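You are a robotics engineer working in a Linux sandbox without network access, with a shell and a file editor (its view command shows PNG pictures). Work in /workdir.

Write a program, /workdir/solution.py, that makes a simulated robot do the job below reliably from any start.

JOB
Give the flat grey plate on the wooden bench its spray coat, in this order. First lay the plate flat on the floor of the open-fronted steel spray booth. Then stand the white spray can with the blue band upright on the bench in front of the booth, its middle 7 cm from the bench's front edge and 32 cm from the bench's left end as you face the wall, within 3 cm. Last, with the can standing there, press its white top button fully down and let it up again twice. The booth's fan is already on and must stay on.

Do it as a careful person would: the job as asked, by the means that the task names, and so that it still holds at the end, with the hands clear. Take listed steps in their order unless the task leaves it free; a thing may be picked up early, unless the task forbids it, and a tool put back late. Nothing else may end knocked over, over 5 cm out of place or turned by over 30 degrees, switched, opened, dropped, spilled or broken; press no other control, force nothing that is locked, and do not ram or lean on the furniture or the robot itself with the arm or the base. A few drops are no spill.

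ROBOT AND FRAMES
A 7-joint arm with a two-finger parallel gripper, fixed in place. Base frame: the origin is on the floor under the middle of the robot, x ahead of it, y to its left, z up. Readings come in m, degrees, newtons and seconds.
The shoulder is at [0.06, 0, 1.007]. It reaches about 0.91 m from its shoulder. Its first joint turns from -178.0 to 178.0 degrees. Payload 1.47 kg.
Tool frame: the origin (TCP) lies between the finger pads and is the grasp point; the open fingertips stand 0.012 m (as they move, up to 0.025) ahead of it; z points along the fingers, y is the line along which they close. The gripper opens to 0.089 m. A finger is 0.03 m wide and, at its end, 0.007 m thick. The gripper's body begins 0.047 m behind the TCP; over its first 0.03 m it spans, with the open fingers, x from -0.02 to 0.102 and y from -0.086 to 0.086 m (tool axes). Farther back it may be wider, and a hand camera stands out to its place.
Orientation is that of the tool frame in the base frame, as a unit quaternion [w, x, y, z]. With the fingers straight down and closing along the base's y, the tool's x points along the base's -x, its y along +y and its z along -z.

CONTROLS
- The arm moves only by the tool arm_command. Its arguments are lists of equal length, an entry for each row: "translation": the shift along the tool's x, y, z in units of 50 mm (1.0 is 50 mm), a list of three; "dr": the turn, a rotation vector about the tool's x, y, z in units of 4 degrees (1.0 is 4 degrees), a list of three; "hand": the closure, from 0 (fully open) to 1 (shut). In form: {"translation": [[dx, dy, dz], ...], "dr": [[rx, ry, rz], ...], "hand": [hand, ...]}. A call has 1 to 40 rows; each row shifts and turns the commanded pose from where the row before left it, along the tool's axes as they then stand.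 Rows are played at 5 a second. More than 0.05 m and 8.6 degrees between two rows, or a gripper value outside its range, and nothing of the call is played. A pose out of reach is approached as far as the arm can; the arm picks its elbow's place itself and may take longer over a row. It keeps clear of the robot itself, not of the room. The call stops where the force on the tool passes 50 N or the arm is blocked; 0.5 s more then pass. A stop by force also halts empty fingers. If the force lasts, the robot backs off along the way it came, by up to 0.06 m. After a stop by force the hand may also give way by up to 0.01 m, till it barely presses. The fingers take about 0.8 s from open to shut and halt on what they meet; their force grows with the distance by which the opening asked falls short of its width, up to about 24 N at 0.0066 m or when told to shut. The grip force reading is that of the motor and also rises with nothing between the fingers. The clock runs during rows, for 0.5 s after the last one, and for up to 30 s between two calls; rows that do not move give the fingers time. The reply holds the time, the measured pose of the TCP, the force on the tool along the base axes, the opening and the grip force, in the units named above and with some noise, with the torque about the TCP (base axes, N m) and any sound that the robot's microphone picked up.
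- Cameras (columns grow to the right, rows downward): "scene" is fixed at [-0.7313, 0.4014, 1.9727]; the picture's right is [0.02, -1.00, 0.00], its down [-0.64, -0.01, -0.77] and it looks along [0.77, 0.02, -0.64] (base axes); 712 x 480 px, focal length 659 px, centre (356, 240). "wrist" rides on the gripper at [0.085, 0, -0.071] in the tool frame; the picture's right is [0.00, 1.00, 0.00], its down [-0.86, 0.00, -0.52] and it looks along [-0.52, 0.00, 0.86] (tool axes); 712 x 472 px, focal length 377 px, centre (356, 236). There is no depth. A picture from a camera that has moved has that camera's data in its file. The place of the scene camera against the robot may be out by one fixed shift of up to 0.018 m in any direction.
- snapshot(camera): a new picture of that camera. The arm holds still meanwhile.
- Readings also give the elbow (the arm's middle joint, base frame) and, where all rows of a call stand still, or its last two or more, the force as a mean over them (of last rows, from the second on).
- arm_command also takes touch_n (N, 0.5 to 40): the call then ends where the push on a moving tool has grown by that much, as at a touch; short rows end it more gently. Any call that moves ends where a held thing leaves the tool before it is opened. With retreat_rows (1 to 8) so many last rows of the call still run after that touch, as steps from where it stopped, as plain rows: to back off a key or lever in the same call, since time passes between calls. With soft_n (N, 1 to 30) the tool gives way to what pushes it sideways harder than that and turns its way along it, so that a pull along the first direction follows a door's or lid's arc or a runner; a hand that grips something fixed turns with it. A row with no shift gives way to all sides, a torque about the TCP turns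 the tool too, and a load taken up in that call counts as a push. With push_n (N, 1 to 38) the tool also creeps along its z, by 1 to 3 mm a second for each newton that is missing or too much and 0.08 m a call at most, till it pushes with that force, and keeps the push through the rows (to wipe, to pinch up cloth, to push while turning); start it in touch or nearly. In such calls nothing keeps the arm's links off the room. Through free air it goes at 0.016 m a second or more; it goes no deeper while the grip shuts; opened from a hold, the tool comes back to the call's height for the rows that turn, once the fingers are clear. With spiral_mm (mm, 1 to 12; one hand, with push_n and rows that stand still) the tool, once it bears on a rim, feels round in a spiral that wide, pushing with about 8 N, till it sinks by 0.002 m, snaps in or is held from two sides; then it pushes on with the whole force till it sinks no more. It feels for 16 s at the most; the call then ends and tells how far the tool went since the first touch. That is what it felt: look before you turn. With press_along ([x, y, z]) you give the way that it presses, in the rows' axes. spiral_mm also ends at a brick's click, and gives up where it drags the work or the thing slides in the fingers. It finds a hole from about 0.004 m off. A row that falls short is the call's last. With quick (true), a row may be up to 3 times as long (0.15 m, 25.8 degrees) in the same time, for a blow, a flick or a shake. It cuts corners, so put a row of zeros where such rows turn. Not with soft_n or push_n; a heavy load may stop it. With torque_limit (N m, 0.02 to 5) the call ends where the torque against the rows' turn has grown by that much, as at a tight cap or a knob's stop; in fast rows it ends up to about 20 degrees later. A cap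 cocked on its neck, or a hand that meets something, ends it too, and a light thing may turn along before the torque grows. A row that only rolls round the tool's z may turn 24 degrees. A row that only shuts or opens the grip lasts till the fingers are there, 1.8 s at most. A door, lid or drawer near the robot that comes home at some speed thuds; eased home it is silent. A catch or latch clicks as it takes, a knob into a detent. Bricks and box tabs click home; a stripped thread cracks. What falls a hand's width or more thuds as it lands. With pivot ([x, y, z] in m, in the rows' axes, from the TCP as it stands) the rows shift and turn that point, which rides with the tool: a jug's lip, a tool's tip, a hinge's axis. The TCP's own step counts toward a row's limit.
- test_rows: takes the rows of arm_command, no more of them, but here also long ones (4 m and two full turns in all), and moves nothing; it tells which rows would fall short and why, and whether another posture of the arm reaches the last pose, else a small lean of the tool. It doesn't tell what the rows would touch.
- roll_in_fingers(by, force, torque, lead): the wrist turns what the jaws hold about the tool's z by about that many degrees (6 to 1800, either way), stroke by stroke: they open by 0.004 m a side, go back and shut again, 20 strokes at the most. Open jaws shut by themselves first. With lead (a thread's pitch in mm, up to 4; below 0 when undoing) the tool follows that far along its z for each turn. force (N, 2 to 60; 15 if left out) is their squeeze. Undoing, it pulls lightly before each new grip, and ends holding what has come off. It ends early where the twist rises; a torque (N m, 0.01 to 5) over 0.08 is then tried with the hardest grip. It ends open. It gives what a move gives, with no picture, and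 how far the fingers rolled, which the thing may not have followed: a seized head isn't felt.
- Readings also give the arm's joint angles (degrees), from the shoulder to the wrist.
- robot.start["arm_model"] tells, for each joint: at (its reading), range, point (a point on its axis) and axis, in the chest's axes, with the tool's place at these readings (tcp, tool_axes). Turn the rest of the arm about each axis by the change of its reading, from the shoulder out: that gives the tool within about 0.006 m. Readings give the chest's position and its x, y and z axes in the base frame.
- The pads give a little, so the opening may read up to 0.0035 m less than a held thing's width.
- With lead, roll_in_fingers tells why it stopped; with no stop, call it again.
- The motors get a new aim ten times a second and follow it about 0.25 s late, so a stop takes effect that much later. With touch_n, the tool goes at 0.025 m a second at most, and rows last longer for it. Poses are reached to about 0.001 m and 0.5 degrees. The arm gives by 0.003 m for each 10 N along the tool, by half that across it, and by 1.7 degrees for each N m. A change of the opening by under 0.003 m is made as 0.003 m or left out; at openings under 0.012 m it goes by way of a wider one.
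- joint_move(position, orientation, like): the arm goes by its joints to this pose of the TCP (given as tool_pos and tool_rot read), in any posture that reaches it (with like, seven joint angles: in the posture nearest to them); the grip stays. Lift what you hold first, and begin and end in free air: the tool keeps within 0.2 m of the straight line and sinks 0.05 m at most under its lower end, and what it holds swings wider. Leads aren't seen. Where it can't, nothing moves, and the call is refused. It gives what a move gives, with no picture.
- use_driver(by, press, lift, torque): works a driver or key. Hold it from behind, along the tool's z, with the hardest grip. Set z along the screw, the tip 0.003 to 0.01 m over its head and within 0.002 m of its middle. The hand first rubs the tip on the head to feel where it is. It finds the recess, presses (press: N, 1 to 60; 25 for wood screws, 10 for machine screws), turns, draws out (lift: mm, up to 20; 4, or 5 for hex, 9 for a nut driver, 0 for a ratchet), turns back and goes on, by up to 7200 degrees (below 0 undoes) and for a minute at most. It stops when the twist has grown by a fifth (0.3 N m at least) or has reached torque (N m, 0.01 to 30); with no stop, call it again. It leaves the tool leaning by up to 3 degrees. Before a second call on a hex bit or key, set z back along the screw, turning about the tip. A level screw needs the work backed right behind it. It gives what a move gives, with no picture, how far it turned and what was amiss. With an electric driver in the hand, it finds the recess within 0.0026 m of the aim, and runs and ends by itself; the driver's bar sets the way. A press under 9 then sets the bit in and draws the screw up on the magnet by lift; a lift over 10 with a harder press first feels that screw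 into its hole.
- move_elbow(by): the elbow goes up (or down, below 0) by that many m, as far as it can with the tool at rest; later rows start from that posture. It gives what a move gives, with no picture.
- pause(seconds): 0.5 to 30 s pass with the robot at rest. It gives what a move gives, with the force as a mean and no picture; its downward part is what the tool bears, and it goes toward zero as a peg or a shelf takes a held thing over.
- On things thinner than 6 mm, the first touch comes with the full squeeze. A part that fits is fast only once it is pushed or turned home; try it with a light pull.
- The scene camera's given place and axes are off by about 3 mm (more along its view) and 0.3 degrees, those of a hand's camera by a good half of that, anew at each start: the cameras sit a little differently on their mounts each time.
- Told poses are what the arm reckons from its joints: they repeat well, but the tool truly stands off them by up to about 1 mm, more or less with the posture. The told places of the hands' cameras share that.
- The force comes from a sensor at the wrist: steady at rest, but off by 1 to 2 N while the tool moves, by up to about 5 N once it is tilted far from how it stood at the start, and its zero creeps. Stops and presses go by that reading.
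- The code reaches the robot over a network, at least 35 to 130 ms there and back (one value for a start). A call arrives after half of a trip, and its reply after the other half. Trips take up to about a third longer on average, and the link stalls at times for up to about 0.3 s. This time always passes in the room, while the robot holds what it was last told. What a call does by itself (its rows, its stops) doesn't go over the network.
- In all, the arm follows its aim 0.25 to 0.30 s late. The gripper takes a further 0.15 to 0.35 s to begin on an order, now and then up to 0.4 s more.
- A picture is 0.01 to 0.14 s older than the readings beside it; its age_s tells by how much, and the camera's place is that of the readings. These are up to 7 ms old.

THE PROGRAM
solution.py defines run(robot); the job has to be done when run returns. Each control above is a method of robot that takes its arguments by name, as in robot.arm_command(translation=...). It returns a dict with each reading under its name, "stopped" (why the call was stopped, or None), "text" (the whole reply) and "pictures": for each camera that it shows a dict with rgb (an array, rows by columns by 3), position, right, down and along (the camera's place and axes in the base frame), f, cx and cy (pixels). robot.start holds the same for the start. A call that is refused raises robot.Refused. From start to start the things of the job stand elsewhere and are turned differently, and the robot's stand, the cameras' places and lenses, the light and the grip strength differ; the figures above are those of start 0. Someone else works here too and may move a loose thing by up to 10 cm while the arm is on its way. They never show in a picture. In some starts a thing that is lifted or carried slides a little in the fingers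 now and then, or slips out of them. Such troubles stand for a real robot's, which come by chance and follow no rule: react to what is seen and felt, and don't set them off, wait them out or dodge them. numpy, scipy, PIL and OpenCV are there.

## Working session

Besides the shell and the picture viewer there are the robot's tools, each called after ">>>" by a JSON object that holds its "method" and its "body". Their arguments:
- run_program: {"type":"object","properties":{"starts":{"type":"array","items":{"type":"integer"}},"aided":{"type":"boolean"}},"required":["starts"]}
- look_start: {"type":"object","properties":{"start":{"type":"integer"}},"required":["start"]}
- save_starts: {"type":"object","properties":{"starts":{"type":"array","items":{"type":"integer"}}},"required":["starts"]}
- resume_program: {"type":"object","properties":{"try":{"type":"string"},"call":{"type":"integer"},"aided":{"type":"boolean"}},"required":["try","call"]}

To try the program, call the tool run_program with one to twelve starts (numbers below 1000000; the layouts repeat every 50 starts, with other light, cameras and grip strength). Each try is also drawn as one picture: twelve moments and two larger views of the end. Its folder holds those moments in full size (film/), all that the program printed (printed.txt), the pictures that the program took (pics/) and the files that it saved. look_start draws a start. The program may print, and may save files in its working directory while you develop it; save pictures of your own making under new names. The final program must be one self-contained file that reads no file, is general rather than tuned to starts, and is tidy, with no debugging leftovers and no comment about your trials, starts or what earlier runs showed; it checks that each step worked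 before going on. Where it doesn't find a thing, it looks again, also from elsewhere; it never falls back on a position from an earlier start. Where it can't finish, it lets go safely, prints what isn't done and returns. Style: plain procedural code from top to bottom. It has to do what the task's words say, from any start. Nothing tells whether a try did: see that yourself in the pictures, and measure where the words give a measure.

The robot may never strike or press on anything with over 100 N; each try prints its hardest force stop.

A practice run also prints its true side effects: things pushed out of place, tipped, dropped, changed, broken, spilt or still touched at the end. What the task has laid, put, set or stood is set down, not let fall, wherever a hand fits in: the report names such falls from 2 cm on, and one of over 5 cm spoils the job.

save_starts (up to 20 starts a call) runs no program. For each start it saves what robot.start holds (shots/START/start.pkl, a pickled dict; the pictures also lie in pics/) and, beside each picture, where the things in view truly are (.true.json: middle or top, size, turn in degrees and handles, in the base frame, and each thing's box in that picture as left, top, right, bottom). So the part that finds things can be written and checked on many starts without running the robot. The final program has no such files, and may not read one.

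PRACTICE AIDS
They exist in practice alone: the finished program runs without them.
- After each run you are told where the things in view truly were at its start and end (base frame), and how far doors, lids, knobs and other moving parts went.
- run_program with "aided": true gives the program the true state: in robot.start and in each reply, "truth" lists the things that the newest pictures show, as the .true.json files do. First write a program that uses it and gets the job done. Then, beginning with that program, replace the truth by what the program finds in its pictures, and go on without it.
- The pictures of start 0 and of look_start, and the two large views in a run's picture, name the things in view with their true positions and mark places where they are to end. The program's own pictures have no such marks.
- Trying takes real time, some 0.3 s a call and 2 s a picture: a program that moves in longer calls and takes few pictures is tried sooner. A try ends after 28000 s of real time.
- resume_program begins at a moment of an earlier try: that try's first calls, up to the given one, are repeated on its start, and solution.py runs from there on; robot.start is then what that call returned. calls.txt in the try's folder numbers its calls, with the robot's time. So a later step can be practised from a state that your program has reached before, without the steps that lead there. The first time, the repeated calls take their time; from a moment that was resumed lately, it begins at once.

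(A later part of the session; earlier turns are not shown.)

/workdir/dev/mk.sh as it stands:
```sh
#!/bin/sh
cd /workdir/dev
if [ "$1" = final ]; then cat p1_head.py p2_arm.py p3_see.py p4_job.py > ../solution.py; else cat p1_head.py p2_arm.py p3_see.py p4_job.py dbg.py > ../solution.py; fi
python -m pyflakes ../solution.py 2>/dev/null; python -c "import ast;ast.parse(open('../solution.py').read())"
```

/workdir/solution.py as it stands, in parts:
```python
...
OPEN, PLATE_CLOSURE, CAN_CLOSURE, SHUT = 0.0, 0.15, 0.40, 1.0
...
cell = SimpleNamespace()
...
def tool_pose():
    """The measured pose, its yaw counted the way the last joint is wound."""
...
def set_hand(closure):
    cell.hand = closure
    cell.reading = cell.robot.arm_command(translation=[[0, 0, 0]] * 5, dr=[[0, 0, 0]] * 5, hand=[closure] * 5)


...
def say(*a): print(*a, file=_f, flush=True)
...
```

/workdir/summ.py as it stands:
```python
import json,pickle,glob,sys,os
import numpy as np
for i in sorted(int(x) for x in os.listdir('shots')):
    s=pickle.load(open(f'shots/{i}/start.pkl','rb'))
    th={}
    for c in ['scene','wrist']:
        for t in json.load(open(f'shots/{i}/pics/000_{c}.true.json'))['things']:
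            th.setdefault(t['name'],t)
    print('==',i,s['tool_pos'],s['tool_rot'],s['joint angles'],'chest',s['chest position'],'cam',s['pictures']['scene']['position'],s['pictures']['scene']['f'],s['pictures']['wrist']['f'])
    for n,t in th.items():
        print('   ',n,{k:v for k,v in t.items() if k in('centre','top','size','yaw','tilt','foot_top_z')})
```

>>> {"method": "run_program", "body": {"starts": [150,152,154,156,157,158,162,164,165,168,169,170]}}

```text
start 150: the program ran to its end; ended at 266 s after 212 calls; force stops 0; side effects: none; picture: runs/022_start150/film.png
truly, at the start (base frame, m): primed frame badge middle [0.254, 0.299, 0.904], turned 88.0 degrees; spray booth floor top [0.311, 0.665, 0.904], turned -45.0 degrees; blue spray paint can middle [0.232, 0.34, 1.0], turned 178.0 degrees; paint bench top top [0.506, 0.392, 0.9], turned 45.0 degrees; spray can button middle [0.232, 0.34, 1.104], slid to -0.0 (shut 0.0, open 0.004); spray booth fan switch middle [0.233, 0.473, 1.34], turned to 90.0 degrees (shut 0.0, open 90.0)
truly, at the end (base frame, m): primed frame badge middle [0.317, 0.656, 0.908], turned -157.0 degrees; spray booth floor top [0.311, 0.665, 0.904], turned -45.0 degrees; blue spray paint can middle [0.109, 0.462, 0.992], turned -161.0 degrees; paint bench top top [0.506, 0.392, 0.9], turned 45.0 degrees; spray can button middle [0.109, 0.462, 1.096], slid to -0.0 (shut 0.0, open 0.004); spray booth fan switch middle [0.233, 0.473, 1.34], turned to 90.0 degrees (shut 0.0, open 90.0); drying cabinet door middle [0.704, 0.086, 1.133], turned to 0.0 degrees (shut 0.0, open 110.0); box of gauze pads middle [0.639, -0.002, 0.952], turned 115.0 degrees
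truly, parts that move: spray can button slides from 0 (shut) to 4 (open) mm: -0 at the start, -0 to 4 on the way, -0 at the end; spray booth fan switch turns from 0 (shut) to 90 (open) degrees: 90 at the start, 90 to 90 on the way, 90 at the end; drying cabinet door turns from 0 (shut) to 110 (open) degrees: 0 at the start, 0 to 0 on the way, 0 at the end; drying cabinet start key slides from 0 (shut) to 4 (open) mm: -0 at the start, -0 to -0 on the way, -0 at the end
Done: the plate lies in the booth, the can stands on its spot, and its button was pressed twice.

start 152: the program ran to its end; ended at 249 s after 219 calls; force stops 0; side effects: none; picture: runs/022_start152/film.png
truly, at the start (base frame, m): primed frame badge middle [0.435, 0.395, 0.904], turned -130.0 degrees; spray booth floor top [0.1, 0.64, 0.904], turned 0.0 degrees; blue spray paint can middle [0.427, 0.35, 1.0], turned -40.0 degrees; paint bench top top [0.43, 0.585, 0.9], turned 90.0 degrees; spray can button middle [0.427, 0.35, 1.104], slid to -0.0 (shut 0.0, open 0.004); spray booth fan switch middle [0.18, 0.449, 1.34], turned to 90.0 degrees (shut 0.0, open 90.0)
truly, at the end (base frame, m): primed frame badge middle [0.107, 0.635, 0.908], turned -124.0 degrees; spray booth floor top [0.1, 0.64, 0.904], turned 0.0 degrees; blue spray paint can middle [0.098, 0.351, 0.992], turned 61.0 degrees; paint bench top top [0.43, 0.585, 0.9], turned 90.0 degrees; spray can button middle [0.098, 0.351, 1.096], slid to -0.0 (shut 0.0, open 0.004); spray booth fan switch middle [0.18, 0.449, 1.34], turned to 90.0 degrees (shut 0.0, open 90.0); drying cabinet door middle [0.787, 0.509, 1.133], turned to 0.0 degrees (shut 0.0, open 110.0)
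truly, parts that move: spray can button slides from 0 (shut) to 4 (open) mm: -0 at the start, -0 to 4 on the way, -0 at the end; spray booth fan switch turns from 0 (shut) to 90 (open) degrees: 90 at the start, 90 to 90 on the way, 90 at the end; drying cabinet door turns from 0 (shut) to 110 (open) degrees: 0 at the start, 0 to 0 on the way, 0 at the end; drying cabinet start key slides from 0 (shut) to 4 (open) mm: -0 at the start, -0 to -0 on the way, -0 at the end
Done: the plate lies in the booth, the can stands on its spot, and its button was pressed twice.

start 154: the program ran to its end; ended at 286 s after 253 calls; force stops 0; side effects: none; picture: runs/022_start154/film.png
truly, at the start (base frame, m): primed frame badge middle [0.585, -0.112, 0.904], turned -159.0 degrees; spray booth floor top [0.453, 0.452, 0.904], turned -45.0 degrees; blue spray paint can middle [0.556, -0.148, 1.0], turned -69.0 degrees; paint bench top top [0.647, 0.18, 0.9], turned 45.0 degrees; spray can button middle [0.556, -0.148, 1.104], slid to -0.0 (shut 0.0, open 0.004); spray booth fan switch middle [0.374, 0.261, 1.34], turned to 90.0 degrees (shut 0.0, open 90.0)
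truly, at the end (base frame, m): primed frame badge middle [0.456, 0.444, 0.908], turned -162.0 degrees; spray booth floor top [0.453, 0.452, 0.904], turned -45.0 degrees; blue spray paint can middle [0.247, 0.25, 0.992], turned 66.0 degrees; paint bench top top [0.647, 0.18, 0.9], turned 45.0 degrees; spray can button middle [0.247, 0.25, 1.096], slid to -0.0 (shut 0.0, open 0.004); spray booth fan switch middle [0.374, 0.261, 1.34], turned to 90.0 degrees (shut 0.0, open 90.0); drying cabinet door middle [0.845, -0.126, 1.133], turned to 0.0 degrees (shut 0.0, open 110.0)
truly, parts that move: spray can button slides from 0 (shut) to 4 (open) mm: -0 at the start, -0 to 4 on the way, -0 at the end; spray booth fan switch turns from 0 (shut) to 90 (open) degrees: 90 at the start, 90 to 90 on the way, 90 at the end; drying cabinet door turns from 0 (shut) to 110 (open) degrees: 0 at the start, 0 to 0 on the way, 0 at the end; drying cabinet start key slides from 0 (shut) to 4 (open) mm: -0 at the start, -0 to -0 on the way, -0 at the end
Done: the plate lies in the booth, the can stands on its spot, and its button was pressed twice.

start 156: the program ran to its end; ended at 269 s after 240 calls; force stops 0; side effects: none; picture: runs/022_start156/film.png
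truly, at the start (base frame, m): primed frame badge middle [0.402, -0.135, 0.904], turned 19.0 degrees; spray booth floor top [0.64, 0.25, 0.904], turned -90.0 degrees; blue spray paint can middle [0.432, -0.1, 1.0], turned 109.0 degrees; paint bench top top [0.585, -0.08, 0.9], turned 0.0 degrees; spray can button middle [0.432, -0.1, 1.104], slid to -0.0 (shut 0.0, open 0.004); spray booth fan switch middle [0.449, 0.17, 1.34], turned to 90.0 degrees (shut 0.0, open 90.0); drying cabinet door middle [0.509, -0.437, 1.133], turned to 0.0 degrees (shut 0.0, open 110.0)
truly, at the end (base frame, m): blue spray paint can middle [0.351, 0.251, 0.992], turned 75.0 degrees; paint bench top top [0.585, -0.08, 0.9], turned 0.0 degrees; spray booth fan switch middle [0.449, 0.17, 1.34], turned to 90.0 degrees (shut 0.0, open 90.0); drying cabinet door middle [0.509, -0.437, 1.133], turned to 0.0 degrees (shut 0.0, open 110.0); box of gauze pads middle [0.4, -0.486, 0.952], turned 70.0 degrees
truly, parts that move: spray can button slides from 0 (shut) to 4 (open) mm: -0 at the start, -0 to 4 on the way, -0 at the end; spray booth fan switch turns from 0 (shut) to 90 (open) degrees: 90 at the start, 90 to 90 on the way, 90 at the end; drying cabinet door turns from 0 (shut) to 110 (open) degrees: 0 at the start, 0 to 0 on the way, 0 at the end; drying cabinet start key slides from 0 (shut) to 4 (open) mm: -0 at the start, -0 to -0 on the way, -0 at the end
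Done: the plate lies in the booth, the can stands on its spot, and its button was pressed twice.

start 157: the program ran to its end; ended at 298 s after 254 calls; force stops 0; side effects: none; picture: runs/022_start157/film.png
truly, at the start (base frame, m): primed frame badge middle [0.682, -0.061, 0.904], turned 68.0 degrees; spray booth floor top [0.382, 0.594, 0.904], turned -45.0 degrees; blue spray paint can middle [0.676, -0.015, 1.0], turned 158.0 degrees; paint bench top top [0.576, 0.322, 0.9], turned 45.0 degrees; spray can button middle [0.675, -0.015, 1.104], slid to -0.0 (shut 0.0, open 0.004)
truly, at the end (base frame, m): primed frame badge middle [0.385, 0.585, 0.908], turned 121.0 degrees; spray booth floor top [0.382, 0.594, 0.904], turned -45.0 degrees; blue spray paint can middle [0.176, 0.391, 0.992], turned -157.0 degrees; paint bench top top [0.576, 0.322, 0.9], turned 45.0 degrees; spray can button middle [0.176, 0.391, 1.096], slid to -0.0 (shut 0.0, open 0.004); spray booth fan switch middle [0.303, 0.402, 1.34], turned to 90.0 degrees (shut 0.0, open 90.0); drying cabinet door middle [0.775, 0.015, 1.133], turned to 0.0 degrees (shut 0.0, open 110.0)
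truly, parts that move: spray can button slides from 0 (shut) to 4 (open) mm: -0 at the start, -0 to 4 on the way, -0 at the end; spray booth fan switch turns from 0 (shut) to 90 (open) degrees: 90 at the start, 90 to 90 on the way, 90 at the end; drying cabinet door turns from 0 (shut) to 110 (open) degrees: 0 at the start, 0 to 0 on the way, 0 at the end; drying cabinet start key slides from 0 (shut) to 4 (open) mm: -0 at the start, -0 to -0 on the way, -0 at the end
Done: the plate lies in the booth, the can stands on its spot, and its button was pressed twice.

start 158: the program ran to its end; ended at 294 s after 254 calls; force stops 0; side effects: none; picture: runs/022_start158/film.png
truly, at the start (base frame, m): primed frame badge middle [0.445, -0.497, 0.904], turned 60.0 degrees; spray booth floor top [0.69, 0.25, 0.904], turned -90.0 degrees; blue spray paint can middle [0.445, -0.451, 1.0], turned 150.0 degrees; paint bench top top [0.635, -0.08, 0.9], turned 0.0 degrees; spray can button middle [0.445, -0.451, 1.104], slid to -0.0 (shut 0.0, open 0.004); spray booth fan switch middle [0.499, 0.17, 1.34], turned to 90.0 degrees (shut 0.0, open 90.0); drying cabinet door middle [0.559, -0.437, 1.133], turned to 0.0 degrees (shut 0.0, open 110.0)
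truly, at the end (base frame, m): primed frame badge middle [0.683, 0.245, 0.908], turned 126.0 degrees; spray booth floor top [0.69, 0.25, 0.904], turned -90.0 degrees; blue spray paint can middle [0.402, 0.251, 0.992], turned 101.0 degrees; paint bench top top [0.635, -0.08, 0.9], turned 0.0 degrees; spray can button middle [0.402, 0.251, 1.096], slid to -0.0 (shut 0.0, open 0.004); spray booth fan switch middle [0.499, 0.17, 1.34], turned to 90.0 degrees (shut 0.0, open 90.0); drying cabinet door middle [0.559, -0.437, 1.133], turned to 0.0 degrees (shut 0.0, open 110.0)
truly, parts that move: spray can button slides from 0 (shut) to 4 (open) mm: -0 at the start, -0 to 4 on the way, -0 at the end; spray booth fan switch turns from 0 (shut) to 90 (open) degrees: 90 at the start, 90 to 90 on the way, 90 at the end; drying cabinet door turns from 0 (shut) to 110 (open) degrees: 0 at the start, 0 to 0 on the way, 0 at the end; drying cabinet start key slides from 0 (shut) to 4 (open) mm: -0 at the start, -0 to -0 on the way, -0 at the end
Done: the plate lies in the booth, the can stands on its spot, and its button was pressed twice.

start 162: the program ran to its end; ended at 267 s after 228 calls; force stops 0; side effects: none; picture: runs/022_start162/film.png
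truly, at the start (base frame, m): primed frame badge middle [0.378, -0.449, 0.904], turned -67.0 degrees; spray booth floor top [0.69, 0.05, 0.904], turned -90.0 degrees; blue spray paint can middle [0.415, -0.477, 1.0], turned 23.0 degrees; paint bench top top [0.635, -0.28, 0.9], turned 0.0 degrees; spray can button middle [0.415, -0.477, 1.104], slid to -0.0 (shut 0.0, open 0.004); spray booth fan switch middle [0.499, -0.03, 1.34], turned to 90.0 degrees (shut 0.0, open 90.0)
truly, at the end (base frame, m): primed frame badge middle [0.687, 0.044, 0.908], turned 49.0 degrees; spray booth floor top [0.69, 0.05, 0.904], turned -90.0 degrees; blue spray paint can middle [0.4, 0.052, 0.992], turned 54.0 degrees; paint bench top top [0.635, -0.28, 0.9], turned 0.0 degrees; spray can button middle [0.4, 0.052, 1.096], slid to -0.0 (shut 0.0, open 0.004); spray booth fan switch middle [0.499, -0.03, 1.34], turned to 90.0 degrees (shut 0.0, open 90.0); drying cabinet door middle [0.559, -0.637, 1.133], turned to 0.0 degrees (shut 0.0, open 110.0)
truly, parts that move: spray can button slides from 0 (shut) to 4 (open) mm: -0 at the start, -0 to 4 on the way, -0 at the end; spray booth fan switch turns from 0 (shut) to 90 (open) degrees: 90 at the start, 90 to 90 on the way, 90 at the end; drying cabinet door turns from 0 (shut) to 110 (open) degrees: 0 at the start, 0 to 0 on the way, 0 at the end; drying cabinet start key slides from 0 (shut) to 4 (open) mm: -0 at the start, -0 to -0 on the way, -0 at the end
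Done: the plate lies in the booth, the can stands on its spot, and its button was pressed twice.

start 164: the program ran to its end; ended at 292 s after 238 calls; force stops 0; side effects: none; picture: runs/022_start164/film.png
truly, at the start (base frame, m): primed frame badge middle [0.348, 0.277, 0.904], turned 43.0 degrees; spray booth floor top [0.311, 0.665, 0.904], turned -45.0 degrees; blue spray paint can middle [0.362, 0.321, 1.0], turned 133.0 degrees; paint bench top top [0.506, 0.392, 0.9], turned 45.0 degrees; spray can button middle [0.362, 0.321, 1.104], slid to -0.0 (shut 0.0, open 0.004); spray booth fan switch middle [0.233, 0.473, 1.34], turned to 90.0 degrees (shut 0.0, open 90.0)
truly, at the end (base frame, m): primed frame badge middle [0.317, 0.656, 0.908], turned 24.0 degrees; spray booth floor top [0.311, 0.665, 0.904], turned -45.0 degrees; blue spray paint can middle [0.107, 0.461, 0.992], turned 174.0 degrees; paint bench top top [0.506, 0.392, 0.9], turned 45.0 degrees; spray can button middle [0.107, 0.461, 1.096], slid to -0.0 (shut 0.0, open 0.004); spray booth fan switch middle [0.233, 0.473, 1.34], turned to 90.0 degrees (shut 0.0, open 90.0); drying cabinet door middle [0.704, 0.086, 1.133], turned to 0.0 degrees (shut 0.0, open 110.0)
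truly, parts that move: spray can button slides from 0 (shut) to 4 (open) mm: -0 at the start, -0 to 4 on the way, -0 at the end; spray booth fan switch turns from 0 (shut) to 90 (open) degrees: 90 at the start, 90 to 90 on the way, 90 at the end; drying cabinet door turns from 0 (shut) to 110 (open) degrees: 0 at the start, 0 to 0 on the way, 0 at the end; drying cabinet start key slides from 0 (shut) to 4 (open) mm: -0 at the start, -0 to -0 on the way, -0 at the end
Done: the plate lies in the booth, the can stands on its spot, and its button was pressed twice.

start 165: the program ran to its end; ended at 308 s after 253 calls; force stops 0; side effects: none; picture: runs/022_start165/film.png
truly, at the start (base frame, m): primed frame badge middle [0.622, -0.072, 0.904], turned 121.0 degrees; spray booth floor top [0.382, 0.523, 0.904], turned -45.0 degrees; blue spray paint can middle [0.582, -0.05, 1.0], turned -149.0 degrees; paint bench top top [0.576, 0.251, 0.9], turned 45.0 degrees; spray can button middle [0.582, -0.05, 1.104], slid to -0.0 (shut 0.0, open 0.004); spray booth fan switch middle [0.303, 0.331, 1.34], turned to 90.0 degrees (shut 0.0, open 90.0)
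truly, at the end (base frame, m): primed frame badge middle [0.385, 0.515, 0.908], turned 57.0 degrees; spray booth floor top [0.382, 0.523, 0.904], turned -45.0 degrees; blue spray paint can middle [0.177, 0.321, 0.992], turned -44.0 degrees; paint bench top top [0.576, 0.251, 0.9], turned 45.0 degrees; spray can button middle [0.177, 0.321, 1.096], slid to -0.0 (shut 0.0, open 0.004); spray booth fan switch middle [0.303, 0.331, 1.34], turned to 90.0 degrees (shut 0.0, open 90.0); drying cabinet door middle [0.775, -0.056, 1.133], turned to 0.0 degrees (shut 0.0, open 110.0)
truly, parts that move: spray can button slides from 0 (shut) to 4 (open) mm: -0 at the start, -0 to 4 on the way, -0 at the end; spray booth fan switch turns from 0 (shut) to 90 (open) degrees: 90 at the start, 90 to 90 on the way, 90 at the end; drying cabinet door turns from 0 (shut) to 110 (open) degrees: 0 at the start, 0 to 0 on the way, 0 at the end; drying cabinet start key slides from 0 (shut) to 4 (open) mm: -0 at the start, -0 to -0 on the way, -0 at the end
Done: the plate lies in the booth, the can stands on its spot, and its button was pressed twice.

start 168: the program ran to its end; ended at 248 s after 205 calls; force stops 0; side effects: none; picture: runs/022_start168/film.png
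truly, at the start (base frame, m): primed frame badge middle [0.284, 0.291, 0.904], turned -62.0 degrees; spray booth floor top [0.311, 0.665, 0.904], turned -45.0 degrees; blue spray paint can middle [0.322, 0.266, 1.0], turned 28.0 degrees; paint bench top top [0.506, 0.392, 0.9], turned 45.0 degrees; spray can button middle [0.322, 0.266, 1.104], slid to -0.0 (shut 0.0, open 0.004); spray booth fan switch middle [0.233, 0.473, 1.34], turned to 90.0 degrees (shut 0.0, open 90.0); drying cabinet door middle [0.704, 0.086, 1.133], turned to 0.0 degrees (shut 0.0, open 110.0); box of gauze pads middle [0.606, 0.03, 0.952], turned 115.0 degrees
truly, at the end (base frame, m): primed frame badge middle [0.317, 0.655, 0.908], turned -96.0 degrees; spray booth floor top [0.311, 0.665, 0.904], turned -45.0 degrees; blue spray paint can middle [0.109, 0.461, 0.992], turned 52.0 degrees; paint bench top top [0.506, 0.392, 0.9], turned 45.0 degrees; spray can button middle [0.109, 0.461, 1.096], slid to -0.0 (shut 0.0, open 0.004); spray booth fan switch middle [0.233, 0.473, 1.34], turned to 90.0 degrees (shut 0.0, open 90.0); drying cabinet door middle [0.704, 0.086, 1.133], turned to 0.0 degrees (shut 0.0, open 110.0); box of gauze pads middle [0.606, 0.03, 0.952], turned 115.0 degrees
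truly, parts that move: spray can button slides from 0 (shut) to 4 (open) mm: -0 at the start, -0 to 4 on the way, -0 at the end; spray booth fan switch turns from 0 (shut) to 90 (open) degrees: 90 at the start, 90 to 90 on the way, 90 at the end; drying cabinet door turns from 0 (shut) to 110 (open) degrees: 0 at the start, 0 to 0 on the way, 0 at the end; drying cabinet start key slides from 0 (shut) to 4 (open) mm: -0 at the start, -0 to -0 on the way, -0 at the end
Done: the plate lies in the booth, the can stands on its spot, and its button was pressed twice.

start 169: the program ran to its end; ended at 269 s after 225 calls; force stops 0; side effects: none; picture: runs/022_start169/film.png
truly, at the start (base frame, m): primed frame badge middle [0.252, 0.298, 0.904], turned -53.0 degrees; spray booth floor top [0.311, 0.594, 0.904], turned -45.0 degrees; blue spray paint can middle [0.294, 0.28, 1.0], turned 37.0 degrees; spray can button middle [0.294, 0.28, 1.104], slid to -0.0 (shut 0.0, open 0.004); spray booth fan switch middle [0.233, 0.402, 1.34], turned to 90.0 degrees (shut 0.0, open 90.0)
truly, at the end (base frame, m): primed frame badge middle [0.315, 0.585, 0.908], turned -174.0 degrees; spray booth floor top [0.311, 0.594, 0.904], turned -45.0 degrees; blue spray paint can middle [0.106, 0.39, 0.992], turned -170.0 degrees; paint bench top top [0.506, 0.322, 0.9], turned 45.0 degrees; spray can button middle [0.106, 0.39, 1.096], slid to -0.0 (shut 0.0, open 0.004); spray booth fan switch middle [0.233, 0.402, 1.34], turned to 90.0 degrees (shut 0.0, open 90.0); drying cabinet door middle [0.704, 0.015, 1.133], turned to 0.0 degrees (shut 0.0, open 110.0); box of gauze pads middle [0.624, -0.058, 0.952], turned 115.0 degrees
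truly, parts that move: spray can button slides from 0 (shut) to 4 (open) mm: -0 at the start, -0 to 4 on the way, -0 at the end; spray booth fan switch turns from 0 (shut) to 90 (open) degrees: 90 at the start, 90 to 90 on the way, 90 at the end; drying cabinet door turns from 0 (shut) to 110 (open) degrees: 0 at the start, 0 to 0 on the way, 0 at the end; drying cabinet start key slides from 0 (shut) to 4 (open) mm: -0 at the start, -0 to -0 on the way, -0 at the end
Done: the plate lies in the booth, the can stands on its spot, and its button was pressed twice.

start 170: the program ran to its end; ended at 262 s after 231 calls; force stops 0; side effects: none; picture: runs/022_start170/film.png
truly, at the start (base frame, m): primed frame badge middle [0.004, -0.52, 0.904], turned 33.0 degrees; spray booth floor top [0.523, -0.452, 0.904], turned -135.0 degrees; blue spray paint can middle [0.026, -0.48, 1.0], turned 123.0 degrees; paint bench top top [0.251, -0.647, 0.9], turned -45.0 degrees; spray can button middle [0.026, -0.48, 1.104], slid to -0.0 (shut 0.0, open 0.004); spray booth fan switch middle [0.332, -0.374, 1.34], turned to 90.0 degrees (shut 0.0, open 90.0)
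truly, at the end (base frame, m): primed frame badge middle [0.513, -0.456, 0.908], turned 180.0 degrees; spray booth floor top [0.523, -0.452, 0.904], turned -135.0 degrees; blue spray paint can middle [0.319, -0.247, 0.992], turned 159.0 degrees; paint bench top top [0.251, -0.647, 0.9], turned -45.0 degrees; spray can button middle [0.319, -0.247, 1.096], slid to -0.0 (shut 0.0, open 0.004); spray booth fan switch middle [0.332, -0.374, 1.34], turned to 90.0 degrees (shut 0.0, open 90.0); drying cabinet door middle [-0.055, -0.845, 1.133], turned to 0.0 degrees (shut 0.0, open 110.0)
truly, parts that move: spray can button slides from 0 (shut) to 4 (open) mm: -0 at the start, -0 to 4 on the way, -0 at the end; spray booth fan switch turns from 0 (shut) to 90 (open) degrees: 90 at the start, 90 to 90 on the way, 90 at the end; drying cabinet door turns from 0 (shut) to 110 (open) degrees: 0 at the start, 0 to 0 on the way, 0 at the end; drying cabinet start key slides from 0 (shut) to 4 (open) mm: -0 at the start, -0 to -0 on the way, -0 at the end
Done: the plate lies in the booth, the can stands on its spot, and its button was pressed twice.
```

```bash
cd /workdir/dev; python summ.py 022 | cut -c1-200
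```

```text
022_start150 Done t266.0 pics 31 ref 0 flip 0 carryF 0 liftF 0 lifts 3 canF 0 plF 0 btn 2/0 noroute 0 seeksurv 1 reach 0 minc 0.024 |   ->  
022_start152 Done t248.5 pics 31 ref 0 flip 0 carryF 0 liftF 0 lifts 3 canF 0 plF 0 btn 2/0 noroute 0 seeksurv 1 reach 0 minc 0.024 |   ->  
022_start154 Done t285.6 pics 35 ref 0 flip 0 carryF 0 liftF 0 lifts 3 canF 0 plF 1 btn 2/0 noroute 0 seeksurv 2 reach 0 minc 0.023 |   ->  
022_start156 Done t268.5 pics 35 ref 0 flip 0 carryF 0 liftF 0 lifts 3 canF 0 plF 1 btn 2/0 noroute 0 seeksurv 2 reach 0 minc 0.013 |   ->  
022_start157 Done t298.2 pics 31 ref 0 flip 0 carryF 0 liftF 0 lifts 3 canF 0 plF 0 btn 2/0 noroute 0 seeksurv 1 reach 0 minc 0.022 |   ->  
022_start158 Done t294.2 pics 32 ref 0 flip 0 carryF 0 liftF 0 lifts 3 canF 0 plF 0 btn 2/0 noroute 0 seeksurv 2 reach 0 minc 0.021 |   ->  
022_start162 Done t267.2 pics 31 ref 0 flip 0 carryF 0 liftF 0 lifts 3 canF 0 plF 0 btn 2/0 noroute 0 seeksurv 1 reach 0 minc 0.024 |   ->  
022_start164 Done t291.9 pics 36 ref 0 flip 0 carryF 1 liftF 0 lifts 4 canF 0 plF 0 btn 2/0 noroute 0 seeksurv 1 reach 0 minc 0.020 |   ->  
022_start165 Done t307.4 pics 31 ref 0 flip 0 carryF 0 liftF 0 lifts 3 canF 0 plF 0 btn 2/0 noroute 0 seeksurv 1 reach 0 minc 0.021 |   ->  
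022_start168 Done t247.9 pics 31 ref 0 flip 0 carryF 0 liftF 0 lifts 3 canF 0 plF 0 btn 2/0 noroute 0 seeksurv 1 reach 0 minc 0.024 |   ->  
022_start169 Done t268.9 pics 31 ref 0 flip 0 carryF 0 liftF 0 lifts 3 canF 0 plF 0 btn 2/0 noroute 0 seeksurv 1 reach 0 minc 0.024 |   ->  
022_start170 Done t262.0 pics 31 ref 0 flip 0 carryF 0 liftF 0 lifts 3 canF 0 plF 0 btn 2/0 noroute 0 seeksurv 1 reach 0 minc 0.023 |   ->  
```

View /workdir/runs/022_start156/film.png

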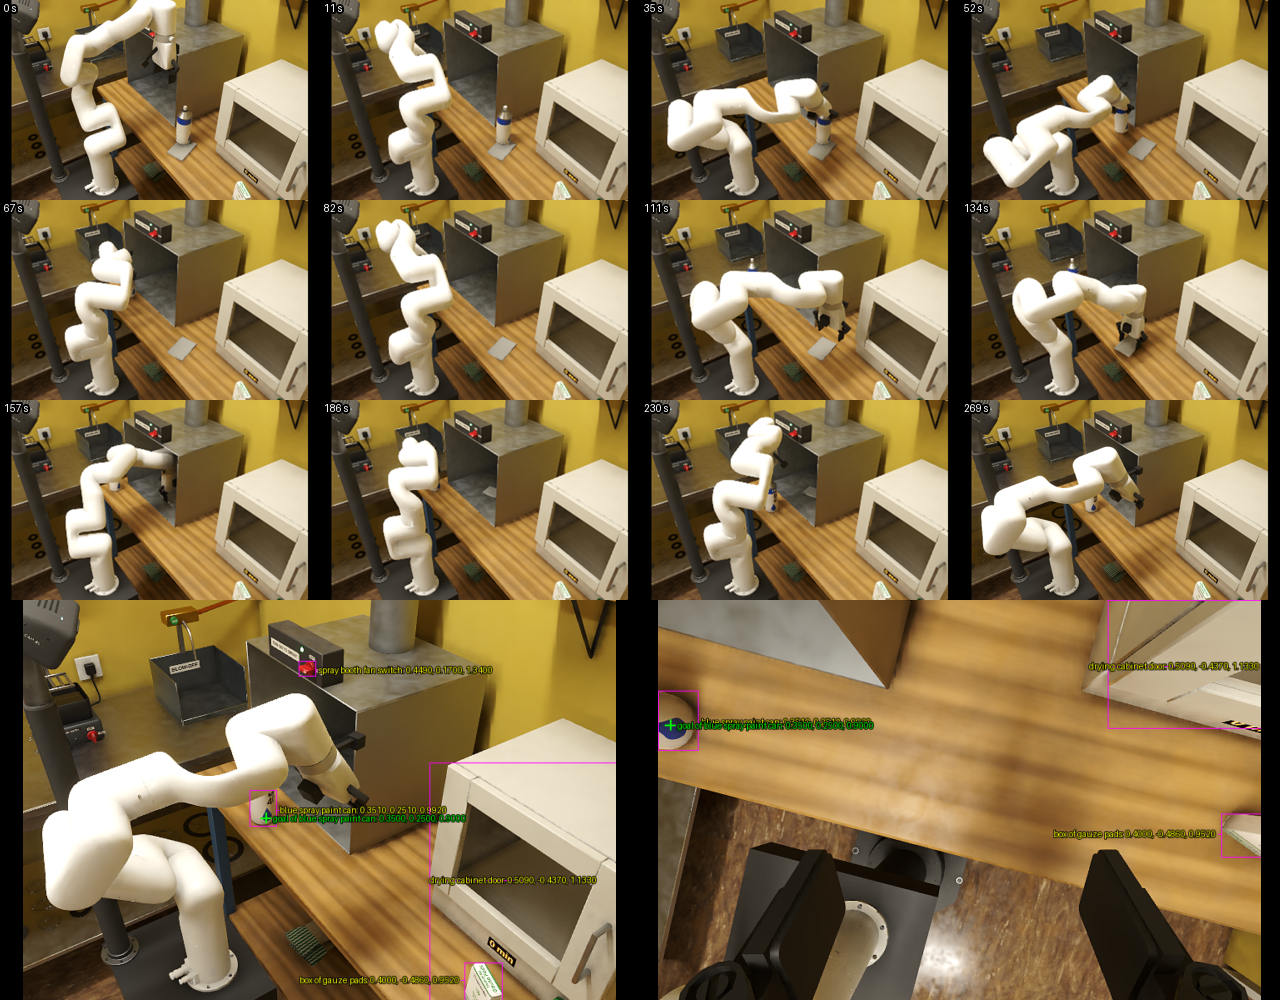

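```bash
cd /workdir/dev; cat > drop.py <<'E'

_carry, _drops = carry, {'plate': 4, 'can': 3}
_r = np.random.default_rng(int(time.time() * 1000) % 2 ** 31)
def carry(route):
    what = 'plate' if cell.hand == PLATE_CLOSURE else 'can'
    if _drops[what] and len(route) > 4 and (what == 'plate' or _r.random() < 0.7):
        _drops[what] -= 1
        near = np.array([0.1 < s[1] < 0.24 and 0.07 < s[0] < 0.66 for s in route[:-1]])
        w = (1 + 4.0 * near) * 0.93 ** np.arange(len(near))
        k = _r.choice(len(near), p=w / w.sum())
        if _carry(route[:k + 1]):
            set_hand(OPEN); say('DROP', what, tool_pose())
        return False
    return _carry(route)
E
./mk.sh; cat drop.py >> ../solution.py
```

```text
(no output)
```

>>> {"method": "run_program", "body": {"starts": [201,204,206,207,208,209,215,219,221,225,227,229], "aided": true}}

```text
start 201: the program ran to its end; ended at 398 s after 336 calls; force stops 0; side effects: none; picture: runs/023_start201/film.png
truly, at the start (base frame, m): primed frame badge middle [0.521, 0.103, 0.904], turned -144.0 degrees; spray booth floor top [0.276, 0.629, 0.904], turned -45.0 degrees; blue spray paint can middle [0.502, 0.061, 1.0], turned -54.0 degrees; paint bench top top [0.47, 0.357, 0.9], turned 45.0 degrees; spray can button middle [0.502, 0.061, 1.104], slid to -0.0 (shut 0.0, open 0.004); spray booth fan switch middle [0.197, 0.438, 1.34], turned to 90.0 degrees (shut 0.0, open 90.0); drying cabinet door middle [0.669, 0.051, 1.133], turned to 0.0 degrees (shut 0.0, open 110.0)
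truly, at the end (base frame, m): primed frame badge middle [0.283, 0.621, 0.908], turned 26.0 degrees; spray booth floor top [0.276, 0.629, 0.904], turned -45.0 degrees; blue spray paint can middle [0.071, 0.426, 0.992], turned 26.0 degrees; paint bench top top [0.47, 0.357, 0.9], turned 45.0 degrees; spray can button middle [0.071, 0.426, 1.096], slid to -0.0 (shut 0.0, open 0.004); drying cabinet door middle [0.669, 0.051, 1.133], turned to 0.0 degrees (shut 0.0, open 110.0); box of gauze pads middle [0.6, -0.035, 0.952], turned 115.0 degrees
truly, parts that move: spray can button slides from 0 (shut) to 4 (open) mm: -0 at the start, -0 to 4 on the way, -0 at the end; spray booth fan switch turns from 0 (shut) to 90 (open) degrees: 90 at the start, 90 to 90 on the way, 90 at the end; drying cabinet door turns from 0 (shut) to 110 (open) degrees: 0 at the start, 0 to 0 on the way, 0 at the end; drying cabinet start key slides from 0 (shut) to 4 (open) mm: -0 at the start, -0 to -0 on the way, -0 at the end
Done: the plate lies in the booth, the can stands on its spot, and its button was pressed twice.

start 204: the program ran to its end; ended at 413 s after 350 calls; force stops 0; side effects: none; picture: runs/023_start204/film.png
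truly, at the start (base frame, m): primed frame badge middle [0.585, -0.112, 0.904], turned -159.0 degrees; spray booth floor top [0.453, 0.452, 0.904], turned -45.0 degrees; blue spray paint can middle [0.556, -0.148, 1.0], turned -69.0 degrees; paint bench top top [0.647, 0.18, 0.9], turned 45.0 degrees; spray can button middle [0.556, -0.148, 1.104], slid to -0.0 (shut 0.0, open 0.004); spray booth fan switch middle [0.374, 0.261, 1.34], turned to 90.0 degrees (shut 0.0, open 90.0)
truly, at the end (base frame, m): primed frame badge middle [0.457, 0.443, 0.908], turned -147.0 degrees; spray booth floor top [0.453, 0.452, 0.904], turned -45.0 degrees; blue spray paint can middle [0.249, 0.249, 0.992], turned -75.0 degrees; paint bench top top [0.647, 0.18, 0.9], turned 45.0 degrees; spray can button middle [0.249, 0.249, 1.096], slid to -0.0 (shut 0.0, open 0.004); spray booth fan switch middle [0.374, 0.261, 1.34], turned to 90.0 degrees (shut 0.0, open 90.0); drying cabinet door middle [0.845, -0.126, 1.133], turned to 0.0 degrees (shut 0.0, open 110.0)
truly, parts that move: spray can button slides from 0 (shut) to 4 (open) mm: -0 at the start, -0 to 4 on the way, -0 at the end; spray booth fan switch turns from 0 (shut) to 90 (open) degrees: 90 at the start, 90 to 90 on the way, 90 at the end; drying cabinet door turns from 0 (shut) to 110 (open) degrees: 0 at the start, 0 to 0 on the way, 0 at the end; drying cabinet start key slides from 0 (shut) to 4 (open) mm: -0 at the start, -0 to -0 on the way, -0 at the end
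Done: the plate lies in the booth, the can stands on its spot, and its button was pressed twice.

start 206: the program ran to its end; ended at 97 s after 74 calls; force stops 0; side effects: paint can tipped; picture: runs/023_start206/film.png
truly, at the start (base frame, m): primed frame badge middle [0.402, -0.135, 0.904], turned 19.0 degrees; spray booth floor top [0.64, 0.25, 0.904], turned -90.0 degrees; blue spray paint can middle [0.432, -0.1, 1.0], turned 109.0 degrees; spray can button middle [0.432, -0.1, 1.104], slid to -0.0 (shut 0.0, open 0.004); spray booth fan switch middle [0.449, 0.17, 1.34], turned to 90.0 degrees (shut 0.0, open 90.0); drying cabinet door middle [0.509, -0.437, 1.133], turned to 0.0 degrees (shut 0.0, open 110.0)
truly, at the end (base frame, m): primed frame badge middle [0.402, -0.135, 0.904], turned 19.0 degrees; spray booth floor top [0.64, 0.25, 0.904], turned -90.0 degrees; blue spray paint can middle [0.385, 0.024, 0.933], turned 19.0 degrees; paint bench top top [0.585, -0.08, 0.9], turned 0.0 degrees; spray can button middle [0.351, 0.122, 0.933], slid to -0.0 (shut 0.0, open 0.004); drying cabinet door middle [0.509, -0.437, 1.133], turned to 0.0 degrees (shut 0.0, open 110.0); box of gauze pads middle [0.4, -0.486, 0.952], turned 70.0 degrees; drying cabinet start key middle [0.514, -0.57, 0.94], slid to -0.0 (shut 0.0, open 0.004)
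truly, parts that move: spray can button slides from 0 (shut) to 4 (open) mm: -0 at the start, -0 to -0 on the way, -0 at the end; spray booth fan switch turns from 0 (shut) to 90 (open) degrees: 90 at the start, 90 to 90 on the way, 90 at the end; drying cabinet door turns from 0 (shut) to 110 (open) degrees: 0 at the start, 0 to 0 on the way, 0 at the end; drying cabinet start key slides from 0 (shut) to 4 (open) mm: -0 at the start, -0 to -0 on the way, -0 at the end
Stopped because the can is nowhere to be seen. Not done: lay the plate in the booth; stand the can on its spot; press the button twice.

start 207: the program ran to its end; ended at 505 s after 404 calls; force stops 0; side effects: none; picture: runs/023_start207/film.png
truly, at the start (base frame, m): primed frame badge middle [0.682, -0.061, 0.904], turned 68.0 degrees; spray booth floor top [0.382, 0.594, 0.904], turned -45.0 degrees; blue spray paint can middle [0.676, -0.015, 1.0], turned 158.0 degrees; paint bench top top [0.576, 0.322, 0.9], turned 45.0 degrees; spray can button middle [0.675, -0.015, 1.104], slid to -0.0 (shut 0.0, open 0.004)
truly, at the end (base frame, m): primed frame badge middle [0.385, 0.585, 0.908], turned 151.0 degrees; spray booth floor top [0.382, 0.594, 0.904], turned -45.0 degrees; blue spray paint can middle [0.177, 0.391, 0.992], turned -137.0 degrees; paint bench top top [0.576, 0.322, 0.9], turned 45.0 degrees; spray can button middle [0.177, 0.391, 1.096], slid to -0.0 (shut 0.0, open 0.004); drying cabinet door middle [0.775, 0.015, 1.133], turned to 0.0 degrees (shut 0.0, open 110.0)
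truly, parts that move: spray can button slides from 0 (shut) to 4 (open) mm: -0 at the start, -0 to 4 on the way, -0 at the end; drying cabinet door turns from 0 (shut) to 110 (open) degrees: 0 at the start, 0 to 0 on the way, 0 at the end; drying cabinet start key slides from 0 (shut) to 4 (open) mm: -0 at the start, -0 to -0 on the way, -0 at the end
Done: the plate lies in the booth, the can stands on its spot, and its button was pressed twice.

start 208: the program ran to its end; ended at 524 s after 428 calls; force stops 0; side effects: none; picture: runs/023_start208/film.png
truly, at the start (base frame, m): primed frame badge middle [0.445, -0.497, 0.904], turned 60.0 degrees; spray booth floor top [0.69, 0.25, 0.904], turned -90.0 degrees; blue spray paint can middle [0.445, -0.451, 1.0], turned 150.0 degrees; paint bench top top [0.635, -0.08, 0.9], turned 0.0 degrees; spray can button middle [0.445, -0.451, 1.104], slid to -0.0 (shut 0.0, open 0.004)
truly, at the end (base frame, m): primed frame badge middle [0.689, 0.241, 0.908], turned 6.0 degrees; spray booth floor top [0.69, 0.25, 0.904], turned -90.0 degrees; blue spray paint can middle [0.4, 0.252, 0.992], turned 96.0 degrees; paint bench top top [0.635, -0.08, 0.9], turned 0.0 degrees; spray can button middle [0.4, 0.252, 1.096], slid to -0.0 (shut 0.0, open 0.004); spray booth fan switch middle [0.499, 0.17, 1.34], turned to 90.0 degrees (shut 0.0, open 90.0); drying cabinet door middle [0.559, -0.437, 1.133], turned to 0.0 degrees (shut 0.0, open 110.0)
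truly, parts that move: spray can button slides from 0 (shut) to 4 (open) mm: -0 at the start, -0 to 4 on the way, -0 at the end; drying cabinet door turns from 0 (shut) to 110 (open) degrees: 0 at the start, 0 to 0 on the way, 0 at the end; drying cabinet start key slides from 0 (shut) to 4 (open) mm: -0 at the start, -0 to -0 on the way, -0 at the end; spray booth fan switch turns from 0 (shut) to 90 (open) degrees: 90 at the start, 90 to 90 on the way, 90 at the end
Done: the plate lies in the booth, the can stands on its spot, and its button was pressed twice.

start 209: the program ran to its end; ended at 478 s after 396 calls; force stops 0; side effects: none; picture: runs/023_start209/film.png
truly, at the start (base frame, m): primed frame badge middle [0.06, -0.433, 0.904], turned -160.0 degrees; spray booth floor top [0.629, -0.276, 0.904], turned -135.0 degrees; blue spray paint can middle [0.031, -0.469, 1.0], turned -70.0 degrees; paint bench top top [0.357, -0.47, 0.9], turned -45.0 degrees; spray can button middle [0.031, -0.469, 1.104], slid to -0.0 (shut 0.0, open 0.004); spray booth fan switch middle [0.438, -0.197, 1.34], turned to 90.0 degrees (shut 0.0, open 90.0)
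truly, at the end (base frame, m): primed frame badge middle [0.62, -0.277, 0.908], turned -101.0 degrees; spray booth floor top [0.629, -0.276, 0.904], turned -135.0 degrees; blue spray paint can middle [0.426, -0.07, 0.992], turned -30.0 degrees; paint bench top top [0.357, -0.47, 0.9], turned -45.0 degrees; spray can button middle [0.426, -0.07, 1.096], slid to -0.0 (shut 0.0, open 0.004); drying cabinet door middle [0.051, -0.669, 1.133], turned to 0.0 degrees (shut 0.0, open 110.0)
truly, parts that move: spray can button slides from 0 (shut) to 4 (open) mm: -0 at the start, -0 to 4 on the way, -0 at the end; spray booth fan switch turns from 0 (shut) to 90 (open) degrees: 90 at the start, 90 to 90 on the way, 90 at the end; drying cabinet door turns from 0 (shut) to 110 (open) degrees: 0 at the start, 0 to 0 on the way, 0 at the end; drying cabinet start key slides from 0 (shut) to 4 (open) mm: -0 at the start, -0 to -0 on the way, -0 at the end
Done: the plate lies in the booth, the can stands on its spot, and its button was pressed twice.

start 215: the program ran to its end; ended at 526 s after 434 calls; force stops 0; side effects: none; picture: runs/023_start215/film.png
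truly, at the start (base frame, m): primed frame badge middle [0.622, -0.072, 0.904], turned 121.0 degrees; spray booth floor top [0.382, 0.523, 0.904], turned -45.0 degrees; blue spray paint can middle [0.582, -0.05, 1.0], turned -149.0 degrees; paint bench top top [0.576, 0.251, 0.9], turned 45.0 degrees; spray can button middle [0.582, -0.05, 1.104], slid to -0.0 (shut 0.0, open 0.004); spray booth fan switch middle [0.303, 0.331, 1.34], turned to 90.0 degrees (shut 0.0, open 90.0)
truly, at the end (base frame, m): primed frame badge middle [0.388, 0.515, 0.908], turned 13.0 degrees; spray booth floor top [0.382, 0.523, 0.904], turned -45.0 degrees; blue spray paint can middle [0.176, 0.32, 0.992], turned 36.0 degrees; paint bench top top [0.576, 0.251, 0.9], turned 45.0 degrees; spray booth fan switch middle [0.303, 0.331, 1.34], turned to 90.0 degrees (shut 0.0, open 90.0); drying cabinet door middle [0.775, -0.056, 1.133], turned to 0.0 degrees (shut 0.0, open 110.0)
truly, parts that move: spray can button slides from 0 (shut) to 4 (open) mm: -0 at the start, -0 to 4 on the way, -0 at the end; spray booth fan switch turns from 0 (shut) to 90 (open) degrees: 90 at the start, 90 to 90 on the way, 90 at the end; drying cabinet door turns from 0 (shut) to 110 (open) degrees: 0 at the start, 0 to 0 on the way, 0 at the end; drying cabinet start key slides from 0 (shut) to 4 (open) mm: -0 at the start, -0 to -0 on the way, -0 at the end
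Done: the plate lies in the booth, the can stands on its spot, and its button was pressed twice.

start 219: the program ran to its end; ended at 347 s after 285 calls; force stops 0; side effects: none; picture: runs/023_start219/film.png
truly, at the start (base frame, m): primed frame badge middle [0.252, 0.298, 0.904], turned -53.0 degrees; spray booth floor top [0.311, 0.594, 0.904], turned -45.0 degrees; blue spray paint can middle [0.294, 0.28, 1.0], turned 37.0 degrees; spray can button middle [0.294, 0.28, 1.104], slid to -0.0 (shut 0.0, open 0.004)
truly, at the end (base frame, m): primed frame badge middle [0.315, 0.584, 0.908], turned -144.0 degrees; spray booth floor top [0.311, 0.594, 0.904], turned -45.0 degrees; blue spray paint can middle [0.106, 0.39, 0.992], turned 142.0 degrees; paint bench top top [0.506, 0.322, 0.9], turned 45.0 degrees; spray can button middle [0.106, 0.39, 1.096], slid to -0.0 (shut 0.0, open 0.004); spray booth fan switch middle [0.233, 0.402, 1.34], turned to 90.0 degrees (shut 0.0, open 90.0); drying cabinet door middle [0.704, 0.015, 1.133], turned to 0.0 degrees (shut 0.0, open 110.0); box of gauze pads middle [0.624, -0.058, 0.952], turned 115.0 degrees
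truly, parts that move: spray can button slides from 0 (shut) to 4 (open) mm: -0 at the start, -0 to 4 on the way, -0 at the end; drying cabinet door turns from 0 (shut) to 110 (open) degrees: 0 at the start, 0 to 0 on the way, 0 at the end; drying cabinet start key slides from 0 (shut) to 4 (open) mm: -0 at the start, -0 to -0 on the way, -0 at the end; spray booth fan switch turns from 0 (shut) to 90 (open) degrees: 90 at the start, 90 to 90 on the way, 90 at the end
Done: the plate lies in the booth, the can stands on its spot, and its button was pressed twice.

start 221: the program ran to its end; ended at 402 s after 315 calls; force stops 0; side effects: none; picture: runs/023_start221/film.png
truly, at the start (base frame, m): primed frame badge middle [0.529, 0.185, 0.904], turned -41.0 degrees; blue spray paint can middle [0.574, 0.176, 1.0], turned 49.0 degrees; paint bench top top [0.576, 0.251, 0.9], turned 45.0 degrees; spray can button middle [0.574, 0.176, 1.104], slid to -0.0 (shut 0.0, open 0.004); spray booth fan switch middle [0.303, 0.331, 1.34], turned to 90.0 degrees (shut 0.0, open 90.0)
truly, at the end (base frame, m): primed frame badge middle [0.385, 0.516, 0.908], turned -107.0 degrees; spray booth floor top [0.382, 0.523, 0.904], turned -45.0 degrees; blue spray paint can middle [0.176, 0.321, 0.992], turned 141.0 degrees; paint bench top top [0.576, 0.251, 0.9], turned 45.0 degrees; spray can button middle [0.176, 0.321, 1.096], slid to -0.0 (shut 0.0, open 0.004); spray booth fan switch middle [0.303, 0.331, 1.34], turned to 90.0 degrees (shut 0.0, open 90.0); drying cabinet door middle [0.775, -0.056, 1.133], turned to 0.0 degrees (shut 0.0, open 110.0)
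truly, parts that move: spray can button slides from 0 (shut) to 4 (open) mm: -0 at the start, -0 to 4 on the way, -0 at the end; spray booth fan switch turns from 0 (shut) to 90 (open) degrees: 90 at the start, 90 to 90 on the way, 90 at the end; drying cabinet door turns from 0 (shut) to 110 (open) degrees: 0 at the start, 0 to 0 on the way, 0 at the end; drying cabinet start key slides from 0 (shut) to 4 (open) mm: -0 at the start, -0 to -0 on the way, -0 at the end
Done: the plate lies in the booth, the can stands on its spot, and its button was pressed twice.

start 225: the program ran to its end; ended at 470 s after 374 calls; force stops 0; side effects: none; picture: runs/023_start225/film.png
truly, at the start (base frame, m): primed frame badge middle [0.694, 0.335, 0.904], turned 173.0 degrees; spray booth floor top [0.0, 0.64, 0.904], turned 0.0 degrees; blue spray paint can middle [0.651, 0.318, 1.0], turned -97.0 degrees; paint bench top top [0.33, 0.585, 0.9], turned 90.0 degrees; spray can button middle [0.651, 0.318, 1.104], slid to -0.0 (shut 0.0, open 0.004)
truly, at the end (base frame, m): primed frame badge middle [0.007, 0.634, 0.908], turned -130.0 degrees; spray booth floor top [0.0, 0.64, 0.904], turned 0.0 degrees; blue spray paint can middle [-0.002, 0.35, 0.992], turned 29.0 degrees; paint bench top top [0.33, 0.585, 0.9], turned 90.0 degrees; spray booth fan switch middle [0.08, 0.449, 1.34], turned to 90.0 degrees (shut 0.0, open 90.0); drying cabinet door middle [0.687, 0.509, 1.133], turned to 0.0 degrees (shut 0.0, open 110.0)
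truly, parts that move: spray can button slides from 0 (shut) to 4 (open) mm: -0 at the start, -0 to 4 on the way, -0 at the end; drying cabinet door turns from 0 (shut) to 110 (open) degrees: 0 at the start, 0 to 0 on the way, 0 at the end; drying cabinet start key slides from 0 (shut) to 4 (open) mm: -0 at the start, -0 to -0 on the way, -0 at the end; spray booth fan switch turns from 0 (shut) to 90 (open) degrees: 90 at the start, 90 to 90 on the way, 90 at the end
Done: the plate lies in the booth, the can stands on its spot, and its button was pressed twice.

start 227: the program ran to its end; ended at 465 s after 371 calls; force stops 0; side effects: none; picture: runs/023_start227/film.png
truly, at the start (base frame, m): primed frame badge middle [0.554, 0.158, 0.904], turned -140.0 degrees; spray booth floor top [0.347, 0.629, 0.904], turned -45.0 degrees; blue spray paint can middle [0.54, 0.117, 1.0], turned -50.0 degrees; paint bench top top [0.541, 0.357, 0.9], turned 45.0 degrees; spray can button middle [0.54, 0.117, 1.104], slid to -0.0 (shut 0.0, open 0.004); spray booth fan switch middle [0.268, 0.438, 1.34], turned to 90.0 degrees (shut 0.0, open 90.0)
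truly, at the end (base frame, m): primed frame badge middle [0.351, 0.621, 0.908], turned -85.0 degrees; spray booth floor top [0.347, 0.629, 0.904], turned -45.0 degrees; blue spray paint can middle [0.143, 0.426, 0.992], turned 15.0 degrees; paint bench top top [0.541, 0.357, 0.9], turned 45.0 degrees; spray booth fan switch middle [0.268, 0.438, 1.34], turned to 90.0 degrees (shut 0.0, open 90.0); drying cabinet door middle [0.739, 0.051, 1.133], turned to 0.0 degrees (shut 0.0, open 110.0); box of gauze pads middle [0.668, -0.032, 0.952], turned 115.0 degrees
truly, parts that move: spray can button slides from 0 (shut) to 4 (open) mm: -0 at the start, -0 to 4 on the way, -0 at the end; spray booth fan switch turns from 0 (shut) to 90 (open) degrees: 90 at the start, 90 to 90 on the way, 90 at the end; drying cabinet door turns from 0 (shut) to 110 (open) degrees: 0 at the start, 0 to 0 on the way, 0 at the end; drying cabinet start key slides from 0 (shut) to 4 (open) mm: -0 at the start, -0 to -0 on the way, -0 at the end
Done: the plate lies in the booth, the can stands on its spot, and its button was pressed twice.

start 229: the program ran to its end; ended at 437 s after 359 calls; force stops 0; side effects: none; picture: runs/023_start229/film.png
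truly, at the start (base frame, m): primed frame badge middle [0.561, 0.077, 0.904], turned -162.0 degrees; spray booth floor top [0.382, 0.523, 0.904], turned -45.0 degrees; blue spray paint can middle [0.53, 0.043, 1.0], turned -72.0 degrees; paint bench top top [0.576, 0.251, 0.9], turned 45.0 degrees; spray can button middle [0.53, 0.043, 1.104], slid to -0.0 (shut 0.0, open 0.004); spray booth fan switch middle [0.303, 0.331, 1.34], turned to 90.0 degrees (shut 0.0, open 90.0)
truly, at the end (base frame, m): primed frame badge middle [0.388, 0.514, 0.908], turned -168.0 degrees; spray booth floor top [0.382, 0.523, 0.904], turned -45.0 degrees; blue spray paint can middle [0.176, 0.32, 0.992], turned 69.0 degrees; paint bench top top [0.576, 0.251, 0.9], turned 45.0 degrees; spray booth fan switch middle [0.303, 0.331, 1.34], turned to 90.0 degrees (shut 0.0, open 90.0); drying cabinet door middle [0.775, -0.056, 1.133], turned to 0.0 degrees (shut 0.0, open 110.0)
truly, parts that move: spray can button slides from 0 (shut) to 4 (open) mm: -0 at the start, -0 to 4 on the way, -0 at the end; spray booth fan switch turns from 0 (shut) to 90 (open) degrees: 90 at the start, 90 to 90 on the way, 90 at the end; drying cabinet door turns from 0 (shut) to 110 (open) degrees: 0 at the start, 0 to 0 on the way, 0 at the end; drying cabinet start key slides from 0 (shut) to 4 (open) mm: -0 at the start, -0 to -0 on the way, -0 at the end
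Done: the plate lies in the booth, the can stands on its spot, and its button was pressed twice.
```

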